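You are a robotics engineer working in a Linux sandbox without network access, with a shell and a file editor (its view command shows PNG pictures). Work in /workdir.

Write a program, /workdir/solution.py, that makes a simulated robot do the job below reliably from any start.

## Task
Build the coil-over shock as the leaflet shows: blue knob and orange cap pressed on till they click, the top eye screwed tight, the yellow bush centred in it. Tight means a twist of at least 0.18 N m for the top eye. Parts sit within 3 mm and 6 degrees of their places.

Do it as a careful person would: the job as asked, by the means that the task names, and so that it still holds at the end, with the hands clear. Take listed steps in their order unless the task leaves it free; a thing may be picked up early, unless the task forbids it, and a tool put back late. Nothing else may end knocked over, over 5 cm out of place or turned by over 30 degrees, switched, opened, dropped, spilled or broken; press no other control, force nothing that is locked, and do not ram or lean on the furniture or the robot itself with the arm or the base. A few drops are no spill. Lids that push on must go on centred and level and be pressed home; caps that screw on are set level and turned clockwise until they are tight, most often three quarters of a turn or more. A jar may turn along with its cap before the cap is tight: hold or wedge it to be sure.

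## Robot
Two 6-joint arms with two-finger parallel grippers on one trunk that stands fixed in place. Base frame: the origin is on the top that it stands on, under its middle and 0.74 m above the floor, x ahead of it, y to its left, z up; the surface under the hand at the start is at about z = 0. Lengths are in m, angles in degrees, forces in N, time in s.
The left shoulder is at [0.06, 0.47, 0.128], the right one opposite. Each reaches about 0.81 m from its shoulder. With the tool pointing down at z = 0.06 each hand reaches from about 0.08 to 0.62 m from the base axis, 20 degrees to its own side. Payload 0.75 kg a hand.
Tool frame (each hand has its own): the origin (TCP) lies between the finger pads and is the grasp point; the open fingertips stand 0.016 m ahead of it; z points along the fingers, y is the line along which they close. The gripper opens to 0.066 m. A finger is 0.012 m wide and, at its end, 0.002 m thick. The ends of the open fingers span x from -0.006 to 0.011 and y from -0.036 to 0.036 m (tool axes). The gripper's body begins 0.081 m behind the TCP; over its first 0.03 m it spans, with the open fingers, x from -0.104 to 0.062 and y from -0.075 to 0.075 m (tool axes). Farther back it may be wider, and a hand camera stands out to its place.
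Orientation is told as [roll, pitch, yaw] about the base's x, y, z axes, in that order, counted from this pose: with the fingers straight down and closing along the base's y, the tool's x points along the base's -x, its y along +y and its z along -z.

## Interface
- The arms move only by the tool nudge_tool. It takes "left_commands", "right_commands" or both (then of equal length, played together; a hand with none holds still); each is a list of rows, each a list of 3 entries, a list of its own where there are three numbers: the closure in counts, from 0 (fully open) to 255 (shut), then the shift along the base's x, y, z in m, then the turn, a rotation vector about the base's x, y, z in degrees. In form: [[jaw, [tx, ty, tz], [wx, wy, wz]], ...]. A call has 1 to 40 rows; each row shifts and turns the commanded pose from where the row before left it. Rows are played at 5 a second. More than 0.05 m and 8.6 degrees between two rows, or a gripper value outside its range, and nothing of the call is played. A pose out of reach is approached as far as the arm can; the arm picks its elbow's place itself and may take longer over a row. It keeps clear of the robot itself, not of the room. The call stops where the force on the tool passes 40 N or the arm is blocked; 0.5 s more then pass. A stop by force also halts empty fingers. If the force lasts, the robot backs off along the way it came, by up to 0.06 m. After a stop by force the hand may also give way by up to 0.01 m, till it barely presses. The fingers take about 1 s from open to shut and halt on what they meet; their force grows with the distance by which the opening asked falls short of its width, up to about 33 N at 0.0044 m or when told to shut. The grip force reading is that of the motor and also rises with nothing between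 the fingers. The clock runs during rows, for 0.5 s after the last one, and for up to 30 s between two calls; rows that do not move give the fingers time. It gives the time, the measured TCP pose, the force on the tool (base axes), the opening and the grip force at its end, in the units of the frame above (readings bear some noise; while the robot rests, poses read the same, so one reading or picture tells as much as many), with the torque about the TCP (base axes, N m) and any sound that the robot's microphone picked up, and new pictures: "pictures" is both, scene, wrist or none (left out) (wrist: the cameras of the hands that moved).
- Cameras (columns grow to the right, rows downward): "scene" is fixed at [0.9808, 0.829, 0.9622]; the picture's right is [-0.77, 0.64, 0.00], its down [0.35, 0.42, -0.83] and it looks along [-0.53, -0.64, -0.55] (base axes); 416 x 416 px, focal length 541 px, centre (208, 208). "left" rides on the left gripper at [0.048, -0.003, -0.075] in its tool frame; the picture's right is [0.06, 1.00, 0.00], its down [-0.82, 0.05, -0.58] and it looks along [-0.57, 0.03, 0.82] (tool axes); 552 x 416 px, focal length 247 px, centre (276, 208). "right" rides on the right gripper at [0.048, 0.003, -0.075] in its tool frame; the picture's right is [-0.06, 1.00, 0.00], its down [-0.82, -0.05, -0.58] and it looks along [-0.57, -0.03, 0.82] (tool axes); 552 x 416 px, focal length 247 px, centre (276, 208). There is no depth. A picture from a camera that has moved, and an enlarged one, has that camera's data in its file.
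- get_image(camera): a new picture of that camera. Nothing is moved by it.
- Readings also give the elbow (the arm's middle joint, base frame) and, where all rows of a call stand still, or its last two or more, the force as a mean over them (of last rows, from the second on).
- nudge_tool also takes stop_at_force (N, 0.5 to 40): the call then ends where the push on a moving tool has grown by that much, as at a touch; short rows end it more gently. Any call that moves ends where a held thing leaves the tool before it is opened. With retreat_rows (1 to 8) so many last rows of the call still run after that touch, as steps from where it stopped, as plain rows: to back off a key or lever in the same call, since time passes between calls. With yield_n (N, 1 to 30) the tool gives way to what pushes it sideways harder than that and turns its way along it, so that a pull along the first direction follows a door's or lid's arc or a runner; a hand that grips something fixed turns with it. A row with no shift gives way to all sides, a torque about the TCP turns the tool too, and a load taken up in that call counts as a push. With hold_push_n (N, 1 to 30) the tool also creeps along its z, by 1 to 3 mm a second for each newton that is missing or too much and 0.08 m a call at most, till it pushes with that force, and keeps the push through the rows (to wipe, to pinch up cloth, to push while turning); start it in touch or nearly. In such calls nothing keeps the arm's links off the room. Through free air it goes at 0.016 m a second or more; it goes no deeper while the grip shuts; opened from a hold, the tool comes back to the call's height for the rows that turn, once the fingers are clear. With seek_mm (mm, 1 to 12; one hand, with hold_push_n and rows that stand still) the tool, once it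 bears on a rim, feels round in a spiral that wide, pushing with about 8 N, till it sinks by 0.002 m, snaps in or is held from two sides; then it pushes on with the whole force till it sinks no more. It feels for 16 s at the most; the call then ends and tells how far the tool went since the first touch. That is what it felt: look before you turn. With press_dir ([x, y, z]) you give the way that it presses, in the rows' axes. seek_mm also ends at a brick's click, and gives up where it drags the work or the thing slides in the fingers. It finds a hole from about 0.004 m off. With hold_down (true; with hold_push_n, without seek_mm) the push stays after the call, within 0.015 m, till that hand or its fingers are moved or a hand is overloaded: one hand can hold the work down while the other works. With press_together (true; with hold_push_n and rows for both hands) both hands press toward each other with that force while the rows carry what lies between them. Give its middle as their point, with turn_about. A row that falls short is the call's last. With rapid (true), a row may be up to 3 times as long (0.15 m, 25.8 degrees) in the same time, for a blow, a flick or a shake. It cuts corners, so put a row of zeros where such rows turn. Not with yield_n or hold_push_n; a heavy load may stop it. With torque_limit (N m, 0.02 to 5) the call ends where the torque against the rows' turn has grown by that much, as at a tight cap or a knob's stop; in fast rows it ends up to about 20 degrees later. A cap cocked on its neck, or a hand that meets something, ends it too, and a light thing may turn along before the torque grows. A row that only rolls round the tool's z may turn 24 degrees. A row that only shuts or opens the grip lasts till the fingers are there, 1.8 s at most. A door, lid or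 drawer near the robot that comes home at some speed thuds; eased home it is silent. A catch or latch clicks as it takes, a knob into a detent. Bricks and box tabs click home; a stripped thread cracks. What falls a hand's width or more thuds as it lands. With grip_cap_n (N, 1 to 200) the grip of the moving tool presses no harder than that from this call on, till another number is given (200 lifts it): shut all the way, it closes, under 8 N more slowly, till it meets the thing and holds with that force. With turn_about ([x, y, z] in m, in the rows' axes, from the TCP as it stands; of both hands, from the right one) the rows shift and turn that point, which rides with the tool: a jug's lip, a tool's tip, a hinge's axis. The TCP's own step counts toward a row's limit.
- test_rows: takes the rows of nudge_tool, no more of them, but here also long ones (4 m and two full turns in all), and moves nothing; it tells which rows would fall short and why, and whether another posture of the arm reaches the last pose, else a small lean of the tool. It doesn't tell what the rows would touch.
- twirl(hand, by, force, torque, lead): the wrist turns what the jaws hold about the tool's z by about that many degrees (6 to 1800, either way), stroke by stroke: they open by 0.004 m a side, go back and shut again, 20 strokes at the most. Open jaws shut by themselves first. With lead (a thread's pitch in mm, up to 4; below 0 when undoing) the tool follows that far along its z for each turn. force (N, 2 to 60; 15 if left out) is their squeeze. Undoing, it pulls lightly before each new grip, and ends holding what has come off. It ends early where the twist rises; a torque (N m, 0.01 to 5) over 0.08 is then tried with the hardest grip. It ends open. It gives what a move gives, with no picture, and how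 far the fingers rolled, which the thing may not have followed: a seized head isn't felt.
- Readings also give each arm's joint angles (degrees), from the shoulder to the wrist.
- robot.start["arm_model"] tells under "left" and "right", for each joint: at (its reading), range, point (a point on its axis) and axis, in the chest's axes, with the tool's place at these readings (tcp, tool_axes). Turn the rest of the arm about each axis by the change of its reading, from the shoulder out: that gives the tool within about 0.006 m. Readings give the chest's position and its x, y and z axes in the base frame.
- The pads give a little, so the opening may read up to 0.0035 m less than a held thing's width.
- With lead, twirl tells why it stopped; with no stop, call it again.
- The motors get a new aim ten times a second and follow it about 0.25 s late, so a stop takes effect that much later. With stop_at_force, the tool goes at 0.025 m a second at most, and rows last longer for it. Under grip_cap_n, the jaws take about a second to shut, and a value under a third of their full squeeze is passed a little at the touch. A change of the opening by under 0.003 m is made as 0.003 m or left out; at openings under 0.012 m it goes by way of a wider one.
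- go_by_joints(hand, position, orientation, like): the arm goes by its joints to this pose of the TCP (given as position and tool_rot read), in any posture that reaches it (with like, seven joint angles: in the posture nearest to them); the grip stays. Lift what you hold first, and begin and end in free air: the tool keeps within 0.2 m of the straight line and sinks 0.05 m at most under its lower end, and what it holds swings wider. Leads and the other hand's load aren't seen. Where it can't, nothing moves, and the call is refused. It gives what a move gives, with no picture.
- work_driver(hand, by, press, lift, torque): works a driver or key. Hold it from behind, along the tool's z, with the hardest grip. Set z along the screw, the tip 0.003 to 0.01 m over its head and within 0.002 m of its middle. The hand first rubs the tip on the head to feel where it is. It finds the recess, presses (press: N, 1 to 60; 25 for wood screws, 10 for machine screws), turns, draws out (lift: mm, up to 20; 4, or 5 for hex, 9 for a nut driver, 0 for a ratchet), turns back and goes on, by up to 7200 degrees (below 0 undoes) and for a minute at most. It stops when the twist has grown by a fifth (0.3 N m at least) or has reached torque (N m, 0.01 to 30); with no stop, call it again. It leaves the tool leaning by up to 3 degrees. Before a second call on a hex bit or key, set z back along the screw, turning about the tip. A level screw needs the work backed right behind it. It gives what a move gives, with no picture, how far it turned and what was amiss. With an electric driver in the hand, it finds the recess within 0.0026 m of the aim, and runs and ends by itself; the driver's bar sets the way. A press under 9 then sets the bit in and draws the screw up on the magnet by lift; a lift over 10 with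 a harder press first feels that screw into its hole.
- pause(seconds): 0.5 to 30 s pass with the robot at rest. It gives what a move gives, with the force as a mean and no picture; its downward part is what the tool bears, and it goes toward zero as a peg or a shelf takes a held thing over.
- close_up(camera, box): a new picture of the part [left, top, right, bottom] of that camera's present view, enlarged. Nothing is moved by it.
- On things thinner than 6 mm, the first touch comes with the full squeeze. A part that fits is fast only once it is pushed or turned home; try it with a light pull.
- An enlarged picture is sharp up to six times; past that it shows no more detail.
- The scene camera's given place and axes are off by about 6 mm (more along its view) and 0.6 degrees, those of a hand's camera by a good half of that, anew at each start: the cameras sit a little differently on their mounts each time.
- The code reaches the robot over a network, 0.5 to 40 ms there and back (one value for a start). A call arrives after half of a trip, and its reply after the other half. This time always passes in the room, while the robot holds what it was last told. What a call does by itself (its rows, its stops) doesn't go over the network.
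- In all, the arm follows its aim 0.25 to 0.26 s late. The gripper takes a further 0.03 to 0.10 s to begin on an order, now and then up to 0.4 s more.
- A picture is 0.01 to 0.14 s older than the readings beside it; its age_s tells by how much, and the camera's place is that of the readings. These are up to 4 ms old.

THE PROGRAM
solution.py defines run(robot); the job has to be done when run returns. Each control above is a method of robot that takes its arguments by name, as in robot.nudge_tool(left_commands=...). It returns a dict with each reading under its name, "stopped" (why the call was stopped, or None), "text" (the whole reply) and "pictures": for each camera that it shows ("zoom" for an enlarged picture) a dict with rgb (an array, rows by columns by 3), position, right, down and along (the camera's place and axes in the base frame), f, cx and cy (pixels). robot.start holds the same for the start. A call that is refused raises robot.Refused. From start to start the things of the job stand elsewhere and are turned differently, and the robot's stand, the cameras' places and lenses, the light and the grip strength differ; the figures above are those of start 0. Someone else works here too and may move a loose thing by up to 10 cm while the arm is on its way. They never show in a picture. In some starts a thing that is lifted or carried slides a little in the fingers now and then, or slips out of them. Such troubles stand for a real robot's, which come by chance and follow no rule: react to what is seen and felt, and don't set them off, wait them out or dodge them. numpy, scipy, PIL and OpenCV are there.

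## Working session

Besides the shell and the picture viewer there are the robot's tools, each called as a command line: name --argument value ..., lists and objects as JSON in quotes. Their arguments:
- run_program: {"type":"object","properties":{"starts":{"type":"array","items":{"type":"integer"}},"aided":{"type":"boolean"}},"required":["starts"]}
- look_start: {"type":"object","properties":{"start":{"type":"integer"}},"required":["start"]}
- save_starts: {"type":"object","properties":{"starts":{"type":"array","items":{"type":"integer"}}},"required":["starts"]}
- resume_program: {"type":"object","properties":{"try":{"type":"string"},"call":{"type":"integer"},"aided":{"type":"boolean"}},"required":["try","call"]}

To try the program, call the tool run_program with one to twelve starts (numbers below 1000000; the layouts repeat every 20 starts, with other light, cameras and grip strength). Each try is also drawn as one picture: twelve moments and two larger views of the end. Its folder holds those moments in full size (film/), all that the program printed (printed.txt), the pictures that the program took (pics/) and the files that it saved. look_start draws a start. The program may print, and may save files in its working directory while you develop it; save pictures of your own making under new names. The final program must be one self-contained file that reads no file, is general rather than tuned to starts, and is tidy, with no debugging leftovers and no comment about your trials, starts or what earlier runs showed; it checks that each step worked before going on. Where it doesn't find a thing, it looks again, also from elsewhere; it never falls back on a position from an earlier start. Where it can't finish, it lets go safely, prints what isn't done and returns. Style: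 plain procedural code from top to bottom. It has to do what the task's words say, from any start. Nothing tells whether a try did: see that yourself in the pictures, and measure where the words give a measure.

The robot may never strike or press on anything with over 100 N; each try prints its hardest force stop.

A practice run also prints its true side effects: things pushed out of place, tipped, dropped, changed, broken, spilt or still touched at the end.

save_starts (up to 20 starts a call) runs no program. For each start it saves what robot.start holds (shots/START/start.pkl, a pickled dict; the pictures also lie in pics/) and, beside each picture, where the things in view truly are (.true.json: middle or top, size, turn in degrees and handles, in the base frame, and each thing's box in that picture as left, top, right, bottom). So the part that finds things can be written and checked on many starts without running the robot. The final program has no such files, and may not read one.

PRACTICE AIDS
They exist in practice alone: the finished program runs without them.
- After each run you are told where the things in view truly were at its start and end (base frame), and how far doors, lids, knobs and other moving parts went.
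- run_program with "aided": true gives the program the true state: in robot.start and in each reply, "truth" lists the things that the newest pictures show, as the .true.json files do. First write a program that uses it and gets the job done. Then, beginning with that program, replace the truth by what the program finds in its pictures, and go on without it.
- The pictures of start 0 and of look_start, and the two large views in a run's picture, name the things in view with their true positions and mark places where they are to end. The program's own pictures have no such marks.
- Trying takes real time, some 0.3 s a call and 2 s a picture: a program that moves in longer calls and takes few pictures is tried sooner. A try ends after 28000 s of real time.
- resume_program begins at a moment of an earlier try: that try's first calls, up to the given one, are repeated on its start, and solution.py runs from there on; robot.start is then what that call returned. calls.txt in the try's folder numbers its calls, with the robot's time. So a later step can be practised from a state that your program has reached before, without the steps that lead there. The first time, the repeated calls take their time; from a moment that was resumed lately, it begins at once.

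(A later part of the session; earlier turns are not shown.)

View /workdir/tmp/a.png

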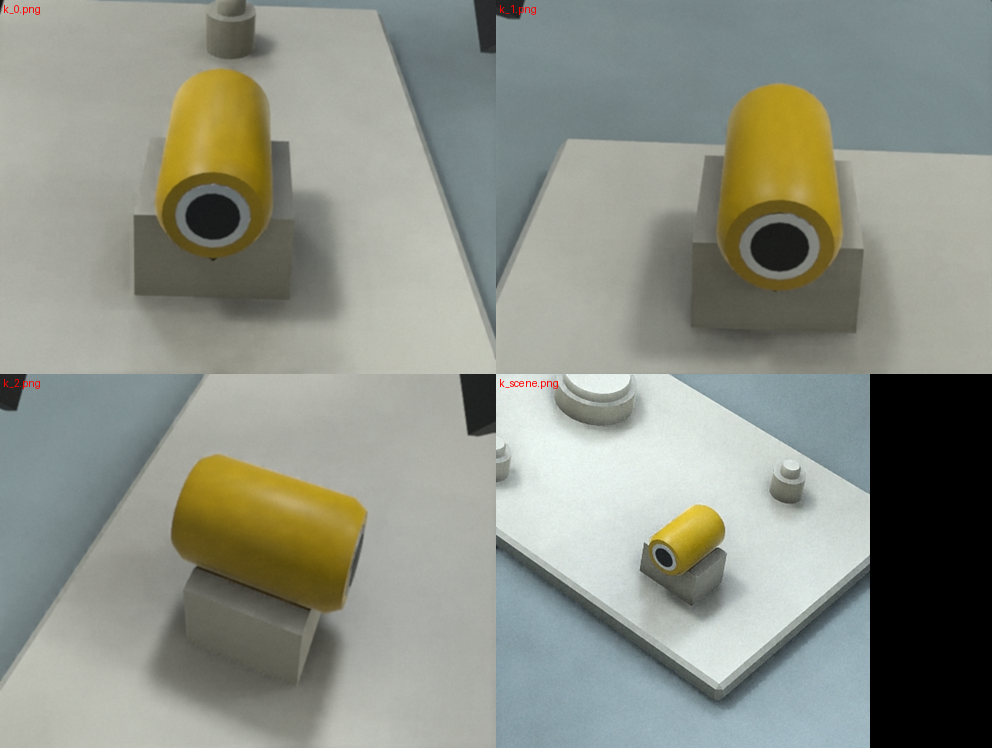

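```bash
cd /workdir && cat runs/*/raw.txt | grep -oE "(left|right) hand out of reach[^|]*|stopped in[^|]*|heard[^|]*" | sed -E 's/[0-9]+(\.[0-9]+)?/N/g; s/left|right/H/g' | sort | uniq -c | sort -rn | cut -c1-330; grep -E "^c(61[3-9]|62[0-7]) nudge" runs/024_start10/raw.txt | sed -E 's/left_[a-z_ ]+: [^|]*\|//g; s/chest[^|]*\|//g; s/right_(elbow|ft_force|gripper_force)[^|]*\|//g; s/ +(left|right) joints allow[^|]*\|//g' | cut -c1-420
```

```text
      8 H hand out of reach, approached as far as the arm can: row N (row N: joint N at its end (N is at the shoulder); short by N m and N degrees) 
      3 stopped in row N (H hand): the force on the tool passed its limit at N N (the readings are from after the stop); the commanded pose is now the measured one
      2 stopped in row N (H hand): the torque grew by the amount asked; the commanded pose is now the measured one
      2 heard: snap
      1 stopped in row N (H hand): the held thing H the tool; the commanded pose is now the measured one
      1 H hand out of reach, approached as far as the arm can: row N (row N: the arm can't take that pose from this posture; short by N m and N degrees) 
c613 nudge_tool time_s: 770.4 |         right_position: [0.1313, -0.0897, 0.2779] | right_tool_rot: [-1.0, -1.2, 28.7] |  right_ft_torque: [-0.08, 0.05, -0.07] | right_width: 0.0196 |  right_joint angles: [80.2, 6.4, 0.0, 72.4, -1.5, 101.2, 51.1] |   stops so far: 4, the hardest at 55 N | stopped in row 25 (right hand): the torque grew by the amount asked; the commanded pose is now the measured one
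c614 nudge_tool time_s: 771.3 |         right_position: [0.1314, -0.0898, 0.2784] | right_tool_rot: [-1.1, -1.1, 27.6] |  right_ft_torque: [0.33, -0.24, 0.31] | right_width: 0.0195 |  right_joint angles: [80.2, 6.6, 0.0, 72.1, -1.5, 101.6, 52.2] |   stops so far: 4, the hardest at 55 N
c615 nudge_tool time_s: 772.2 |         right_position: [0.1313, -0.0899, 0.2784] | right_tool_rot: [-1.1, -1.1, 24.9] |  right_ft_torque: [0.25, -0.11, 0.49] | right_width: 0.0195 |  right_joint angles: [80.2, 6.6, 0.0, 72.1, -1.5, 101.7, 55.0] |   stops so far: 4, the hardest at 55 N
c616 nudge_tool time_s: 773.1 |         right_position: [0.1313, -0.0899, 0.2786] | right_tool_rot: [-1.1, -1.1, 22.4] |  right_ft_torque: [0.14, -0.16, 0.62] | right_width: 0.0195 |  right_joint angles: [80.2, 6.6, 0.0, 72.0, -1.5, 101.7, 57.4] |   stops so far: 4, the hardest at 55 N
c617 nudge_tool time_s: 774.1 |         right_position: [0.1313, -0.09, 0.2787] | right_tool_rot: [-1.0, -1.2, 19.8] |  right_ft_torque: [0.09, -0.21, 0.65] | right_width: 0.0195 |  right_joint angles: [80.2, 6.6, 0.0, 72.0, -1.5, 101.7, 60.1] |   stops so far: 4, the hardest at 55 N
c618 nudge_tool time_s: 776.0 |          right_position: [0.1314, -0.09, 0.2788] | right_tool_rot: [-1.0, -1.2, 20.1] |  right_mean force: [0.17, 0.13, 0.25] | right_ft_torque: [0.06, 0.0, 0.03] | right_width: 0.0504 |  right_joint angles: [80.2, 6.6, 0.0, 72.0, -1.6, 101.7, 59.8] |  right hand out of reach, approached as far as the arm can: row 1 (row 1: the arm can't take that pose from this posture; short by 0.0 m
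c620 nudge_tool time_s: 778.4 |          right_position: [0.1314, -0.0899, 0.2788] | right_tool_rot: [-1.0, -1.2, 20.4] |  right_mean force: [0.57, -0.05, -0.23] | right_ft_torque: [-0.12, 0.08, 0.15] | right_width: 0.0193 |  right_joint angles: [80.2, 6.6, 0.0, 72.0, -1.6, 101.7, 59.4] |   stops so far: 4, the hardest at 55 N
c621 nudge_tool time_s: 779.3 |         right_position: [0.1308, -0.0902, 0.279] | right_tool_rot: [-1.4, -1.2, 16.2] |  right_ft_torque: [-0.12, -0.21, 0.58] | right_width: 0.0201 |  right_joint angles: [80.3, 6.9, 0.0, 71.6, -1.7, 102.3, 63.7] |   stops so far: 4, the hardest at 55 N
c622 nudge_tool time_s: 780.2 |         right_position: [0.1303, -0.0902, 0.2792] | right_tool_rot: [-1.3, -1.2, 13.3] |  right_ft_torque: [-0.25, -0.26, 0.73] | right_width: 0.0207 |  right_joint angles: [80.3, 6.9, 0.0, 71.6, -1.6, 102.3, 66.6] |   stops so far: 4, the hardest at 55 N
c623 nudge_tool time_s: 781.1 |         right_position: [0.1302, -0.0902, 0.2793] | right_tool_rot: [-1.3, -1.3, 10.4] |  right_ft_torque: [-0.33, -0.17, 0.72] | right_width: 0.0213 |  right_joint angles: [80.3, 6.8, 0.0, 71.6, -1.6, 102.3, 69.6] |   stops so far: 4, the hardest at 55 N
c624 nudge_tool time_s: 782.1 |         right_position: [0.13, -0.0903, 0.2795] | right_tool_rot: [-1.2, -1.3, 7.8] |  right_ft_torque: [-0.45, -0.18, 0.76] | right_width: 0.0223 |  right_joint angles: [80.4, 6.8, 0.0, 71.6, -1.6, 102.4, 72.2] |   stops so far: 4, the hardest at 55 N
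c625 nudge_tool time_s: 784.0 |          right_position: [0.1291, -0.0921, 0.2849] | right_tool_rot: [-0.3, -1.5, 4.8] |  right_mean force: [0.59, 0.67, -5.21] | right_ft_torque: [0.23, -0.06, -0.01] | right_width: 0.0503 |  right_joint angles: [80.4, 6.1, 0.0, 71.5, -1.5, 102.4, 75.2] |   stops so far: 4, the hardest at 55 N
c627 nudge_tool time_s: 786.4 |          right_position: [0.1281, -0.091, 0.2861] | right_tool_rot: [0.0, -1.4, 6.2] |  right_mean force: [-0.28, 1.93, -4.99] | right_ft_torque: [0.07, -0.06, 0.44] | right_width: 0.0231 |  right_joint angles: [80.5, 6.1, 0.0, 71.3, -1.4, 102.3, 73.9] |   stops so far: 4, the hardest at 55 N
```

```bash
cd /workdir && cat runs/01[5-7]_start10/log.txt | grep -E "mounted|held .* NO|REPLY|descent" | cut -c1-170 | tail -70
```

```text
 447.9 c419 REPLY nudge_tool stops so far: 2, the hardest at 40 N
 449.7 c420 REPLY nudge_tool stops so far: 2, the hardest at 40 N
 454.6 c421 REPLY nudge_tool stops so far: 2, the hardest at 40 N
 454.6 c423   see#200 scene held cone NO sc0.40 rk0.69 su0.3 n178 [-0.01 -0.29  0.1  -0.18  0.2  -0.01]
 457.5 c424 REPLY nudge_tool stops so far: 2, the hardest at 40 N
 459.0 c425 REPLY nudge_tool stops so far: 2, the hardest at 40 N
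 460.7 c426 REPLY nudge_tool stops so far: 2, the hardest at 40 N
 462.6 c427 REPLY nudge_tool stops so far: 2, the hardest at 40 N
 462.6 c428   see#201 right mounted cone OK sc0.72 rk1.32 su0.9 n151 [ 0.45  1.19 -0.22  0.48 -0.13 -0.  ]
 462.6 c429   see#202 scene mounted cone OK sc0.69 rk1.28 su0.2 n157 [-0.06 -0.35 -0.09 -0.1   0.74  0.  ]
 464.7 c430 REPLY nudge_tool stops so far: 2, the hardest at 40 N
 466.0 c431 REPLY go_by_joints stops so far: 2, the hardest at 40 N
 467.2 c432 REPLY go_by_joints stops so far: 2, the hardest at 40 N
 468.4 c433 REPLY go_by_joints stops so far: 2, the hardest at 40 N
 469.1 c434 REPLY go_by_joints stops so far: 2, the hardest at 40 N
 471.4 c436 REPLY nudge_tool stops so far: 2, the hardest at 40 N
 473.8 c438 REPLY nudge_tool stops so far: 2, the hardest at 40 N
 474.7 c439 REPLY nudge_tool stops so far: 2, the hardest at 40 N
 475.6 c440 REPLY nudge_tool stops so far: 2, the hardest at 40 N
 476.6 c441 REPLY nudge_tool stops so far: 2, the hardest at 40 N
 477.5 c442 REPLY nudge_tool stops so far: 2, the hardest at 40 N
 479.2 c443 REPLY nudge_tool stops so far: 2, the hardest at 40 N
 481.1 c444 REPLY nudge_tool stops so far: 2, the hardest at 40 N
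 481.1 c445 descent spring 1.3803 0.1346
 482.8 c446 REPLY go_by_joints stops so far: 2, the hardest at 40 N
 484.1 c447 REPLY go_by_joints stops so far: 2, the hardest at 40 N
 485.2 c448 REPLY go_by_joints stops so far: 2, the hardest at 40 N
 486.4 c449 REPLY go_by_joints stops so far: 2, the hardest at 40 N
 487.5 c450 REPLY go_by_joints stops so far: 2, the hardest at 40 N
 487.5 c451   see#206 right held spring NO sc0.72 rk1.16 su31.9 n539 [-0.86 -3.86 -1.34 -2.4   0.63 -1.02]
 487.5 c452 descent spring 1.3803 0.1346
 489.3 c453 REPLY go_by_joints stops so far: 2, the hardest at 40 N
 492.1 c456 REPLY nudge_tool stops so far: 2, the hardest at 40 N
 493.1 c457 REPLY nudge_tool stops so far: 2, the hardest at 40 N
 494.5 c460 REPLY nudge_tool stops so far: 2, the hardest at 40 N
 495.4 c461 REPLY nudge_tool stops so far: 2, the hardest at 40 N
 496.9 c462 REPLY nudge_tool stops so far: 2, the hardest at 40 N
 499.2 c465 REPLY nudge_tool stops so far: 2, the hardest at 40 N
 500.5 c466 REPLY nudge_tool stops so far: 2, the hardest at 40 N
 502.2 c467 REPLY nudge_tool stops so far: 2, the hardest at 40 N
 504.1 c468 REPLY nudge_tool stops so far: 2, the hardest at 40 N
 504.1 c469   see#222 right mounted spring OK sc0.77 rk1.31 su1.0 n424 [-0.32 -0.71  0.83  0.23 -0.25 11.35]
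 504.1 c470   see#223 scene mounted spring OK sc0.81 rk1.44 su0.3 n702 [ 0.28  0.54  0.89 -0.    0.12  0.95]
 506.4 c471 REPLY nudge_tool stops so far: 2, the hardest at 40 N
 507.3 c472 REPLY go_by_joints stops so far: 2, the hardest at 40 N
 508.5 c473 REPLY go_by_joints stops so far: 2, the hardest at 40 N
 510.1 c474 REPLY go_by_joints stops so far: 2, the hardest at 40 N
 511.6 c476 REPLY nudge_tool stops so far: 2, the hardest at 40 N
 512.9 c478 REPLY nudge_tool stops so far: 2, the hardest at 40 N
 513.8 c479 REPLY nudge_tool stops so far: 2, the hardest at 40 N
 514.7 c480 REPLY nudge_tool stops so far: 2, the hardest at 40 N
 515.6 c481 REPLY nudge_tool stops so far: 2, the hardest at 40 N
 517.5 c482 REPLY nudge_tool stops so far: 2, the hardest at 40 N
 519.5 c483 REPLY nudge_tool stops so far: 2, the hardest at 40 N
 519.5 c484 descent perch 1.38 0.2316
 521.4 c485 REPLY go_by_joints stops so far: 2, the hardest at 40 N
 522.6 c486 REPLY go_by_joints stops so far: 2, the hardest at 40 N
 523.9 c487 REPLY go_by_joints stops so far: 2, the hardest at 40 N
 524.9 c488 REPLY go_by_joints stops so far: 2, the hardest at 40 N
 526.5 c491 REPLY nudge_tool stops so far: 2, the hardest at 40 N
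 527.8 c494 REPLY nudge_tool stops so far: 2, the hardest at 40 N
 528.7 c495 REPLY nudge_tool stops so far: 2, the hardest at 40 N
 529.6 c496 REPLY nudge_tool stops so far: 2, the hardest at 40 N
 531.3 c497 REPLY nudge_tool stops so far: 2, the hardest at 40 N
 533.1 c500 REPLY nudge_tool stops so far: 2, the hardest at 40 N
 534.8 c501 REPLY nudge_tool stops so far: 2, the hardest at 40 N
 536.5 c502 REPLY nudge_tool stops so far: 2, the hardest at 40 N
 538.5 c503 REPLY nudge_tool stops so far: 2, the hardest at 40 N
 538.5 c504   see#239 right mounted perch OK sc0.67 rk1.19 su0.6 n291 [ 0.5   0.78 -0.67  0.81  0.11 -0.01]
 538.5 c505   see#240 scene mounted perch OK sc0.72 rk1.23 su0.0 n232 [-0.08  0.03  0.06 -0.02  0.05 -0.  ]
```

```bash
cd /workdir && cat runs/017_start10/log.txt | grep -E "mounted" | cut -c1-130 | awk '{$1="";$2="";print}'
```

```text
  see#66 left mounted knob OK sc0.82 rk1.49 su0.7 n118 [ 0.39 0.03 1.12 -1.43 -0.19 -0.01]
  see#67 scene mounted knob OK sc0.84 rk1.58 su0.2 n103 [ 0.07 -0.45 0.63 -0.36 0.36 0. ]
  see#68 left mounted knob OK sc0.84 rk1.49 su0.4 n140 [ 0.73 -0.65 -0.58 -0.74 -0.27 0. ]
  see#69 scene mounted knob OK sc0.82 rk1.55 su0.1 n103 [-0.38 -0.06 0.56 -0.39 0.28 0.01]
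  see#85 right mounted ring OK sc0.78 rk1.40 su0.5 n201 [-0.76 0.93 -0.45 0.04 0.09 -0. ]
  see#86 scene mounted ring OK sc0.80 rk1.46 su0.1 n250 [-0.46 -0.15 -0.31 0.09 -0.17 0. ]
  see#102 left mounted seat OK sc0.69 rk1.19 su0.2 n257 [-0.29 -0.4 0.31 -0.63 0.2 -0. ]
  see#103 scene mounted seat OK sc0.76 rk1.32 su0.0 n302 [ 0.03 0.05 -0.28 -0.15 0.22 -0. ]
  see#122 right mounted helper OK sc0.80 rk1.48 su0.2 n294 [ 0.21 -0.49 0.42 0.19 -0.33 -1.74]
  see#123 scene mounted helper OK sc0.79 rk1.42 su1.0 n332 [ 0.7 0.03 0.4 -0.73 0.84 10.13]
  see#139 left mounted coupler OK sc0.66 rk1.14 su1.5 n217 [-0.22 -1.74 -0.45 0.07 0.42 0.01]
  see#140 scene mounted coupler OK sc0.59 rk1.03 su0.2 n242 [-0.42 -0.29 -0.14 0.03 0.61 -0. ]
  see#156 left mounted cap OK sc0.80 rk1.47 su0.6 n158 [ 0.3 -0.92 1.28 0.27 -0.14 0.02]
  see#157 scene mounted cap OK sc0.80 rk1.48 su0.5 n158 [-0.03 -0.6 1.52 -0.08 0.27 0.01]
  see#158 left mounted cap OK sc0.80 rk1.47 su0.1 n151 [-0.4 -0.31 0.48 -0.05 0. -0. ]
  see#159 scene mounted cap OK sc0.81 rk1.49 su0.0 n160 [-0.12 -0.23 0.29 0.06 0.12 0. ]
  see#175 left mounted packer OK sc0.73 rk1.27 su0.1 n138 [-0.35 -0.09 0.66 0.29 0.01 -0.01]
  see#176 scene mounted packer OK sc0.77 rk1.36 su0.1 n132 [ 0.05 -0.31 0.2 -0.13 0.24 0. ]
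  see#201 right mounted cone OK sc0.72 rk1.32 su0.9 n151 [ 0.45 1.19 -0.22 0.48 -0.13 -0. ]
  see#202 scene mounted cone OK sc0.69 rk1.28 su0.2 n157 [-0.06 -0.35 -0.09 -0.1 0.74 0. ]
  see#222 right mounted spring OK sc0.77 rk1.31 su1.0 n424 [-0.32 -0.71 0.83 0.23 -0.25 11.35]
  see#223 scene mounted spring OK sc0.81 rk1.44 su0.3 n702 [ 0.28 0.54 0.89 -0. 0.12 0.95]
  see#239 right mounted perch OK sc0.67 rk1.19 su0.6 n291 [ 0.5 0.78 -0.67 0.81 0.11 -0.01]
  see#240 scene mounted perch OK sc0.72 rk1.23 su0.0 n232 [-0.08 0.03 0.06 -0.02 0.05 -0. ]
```

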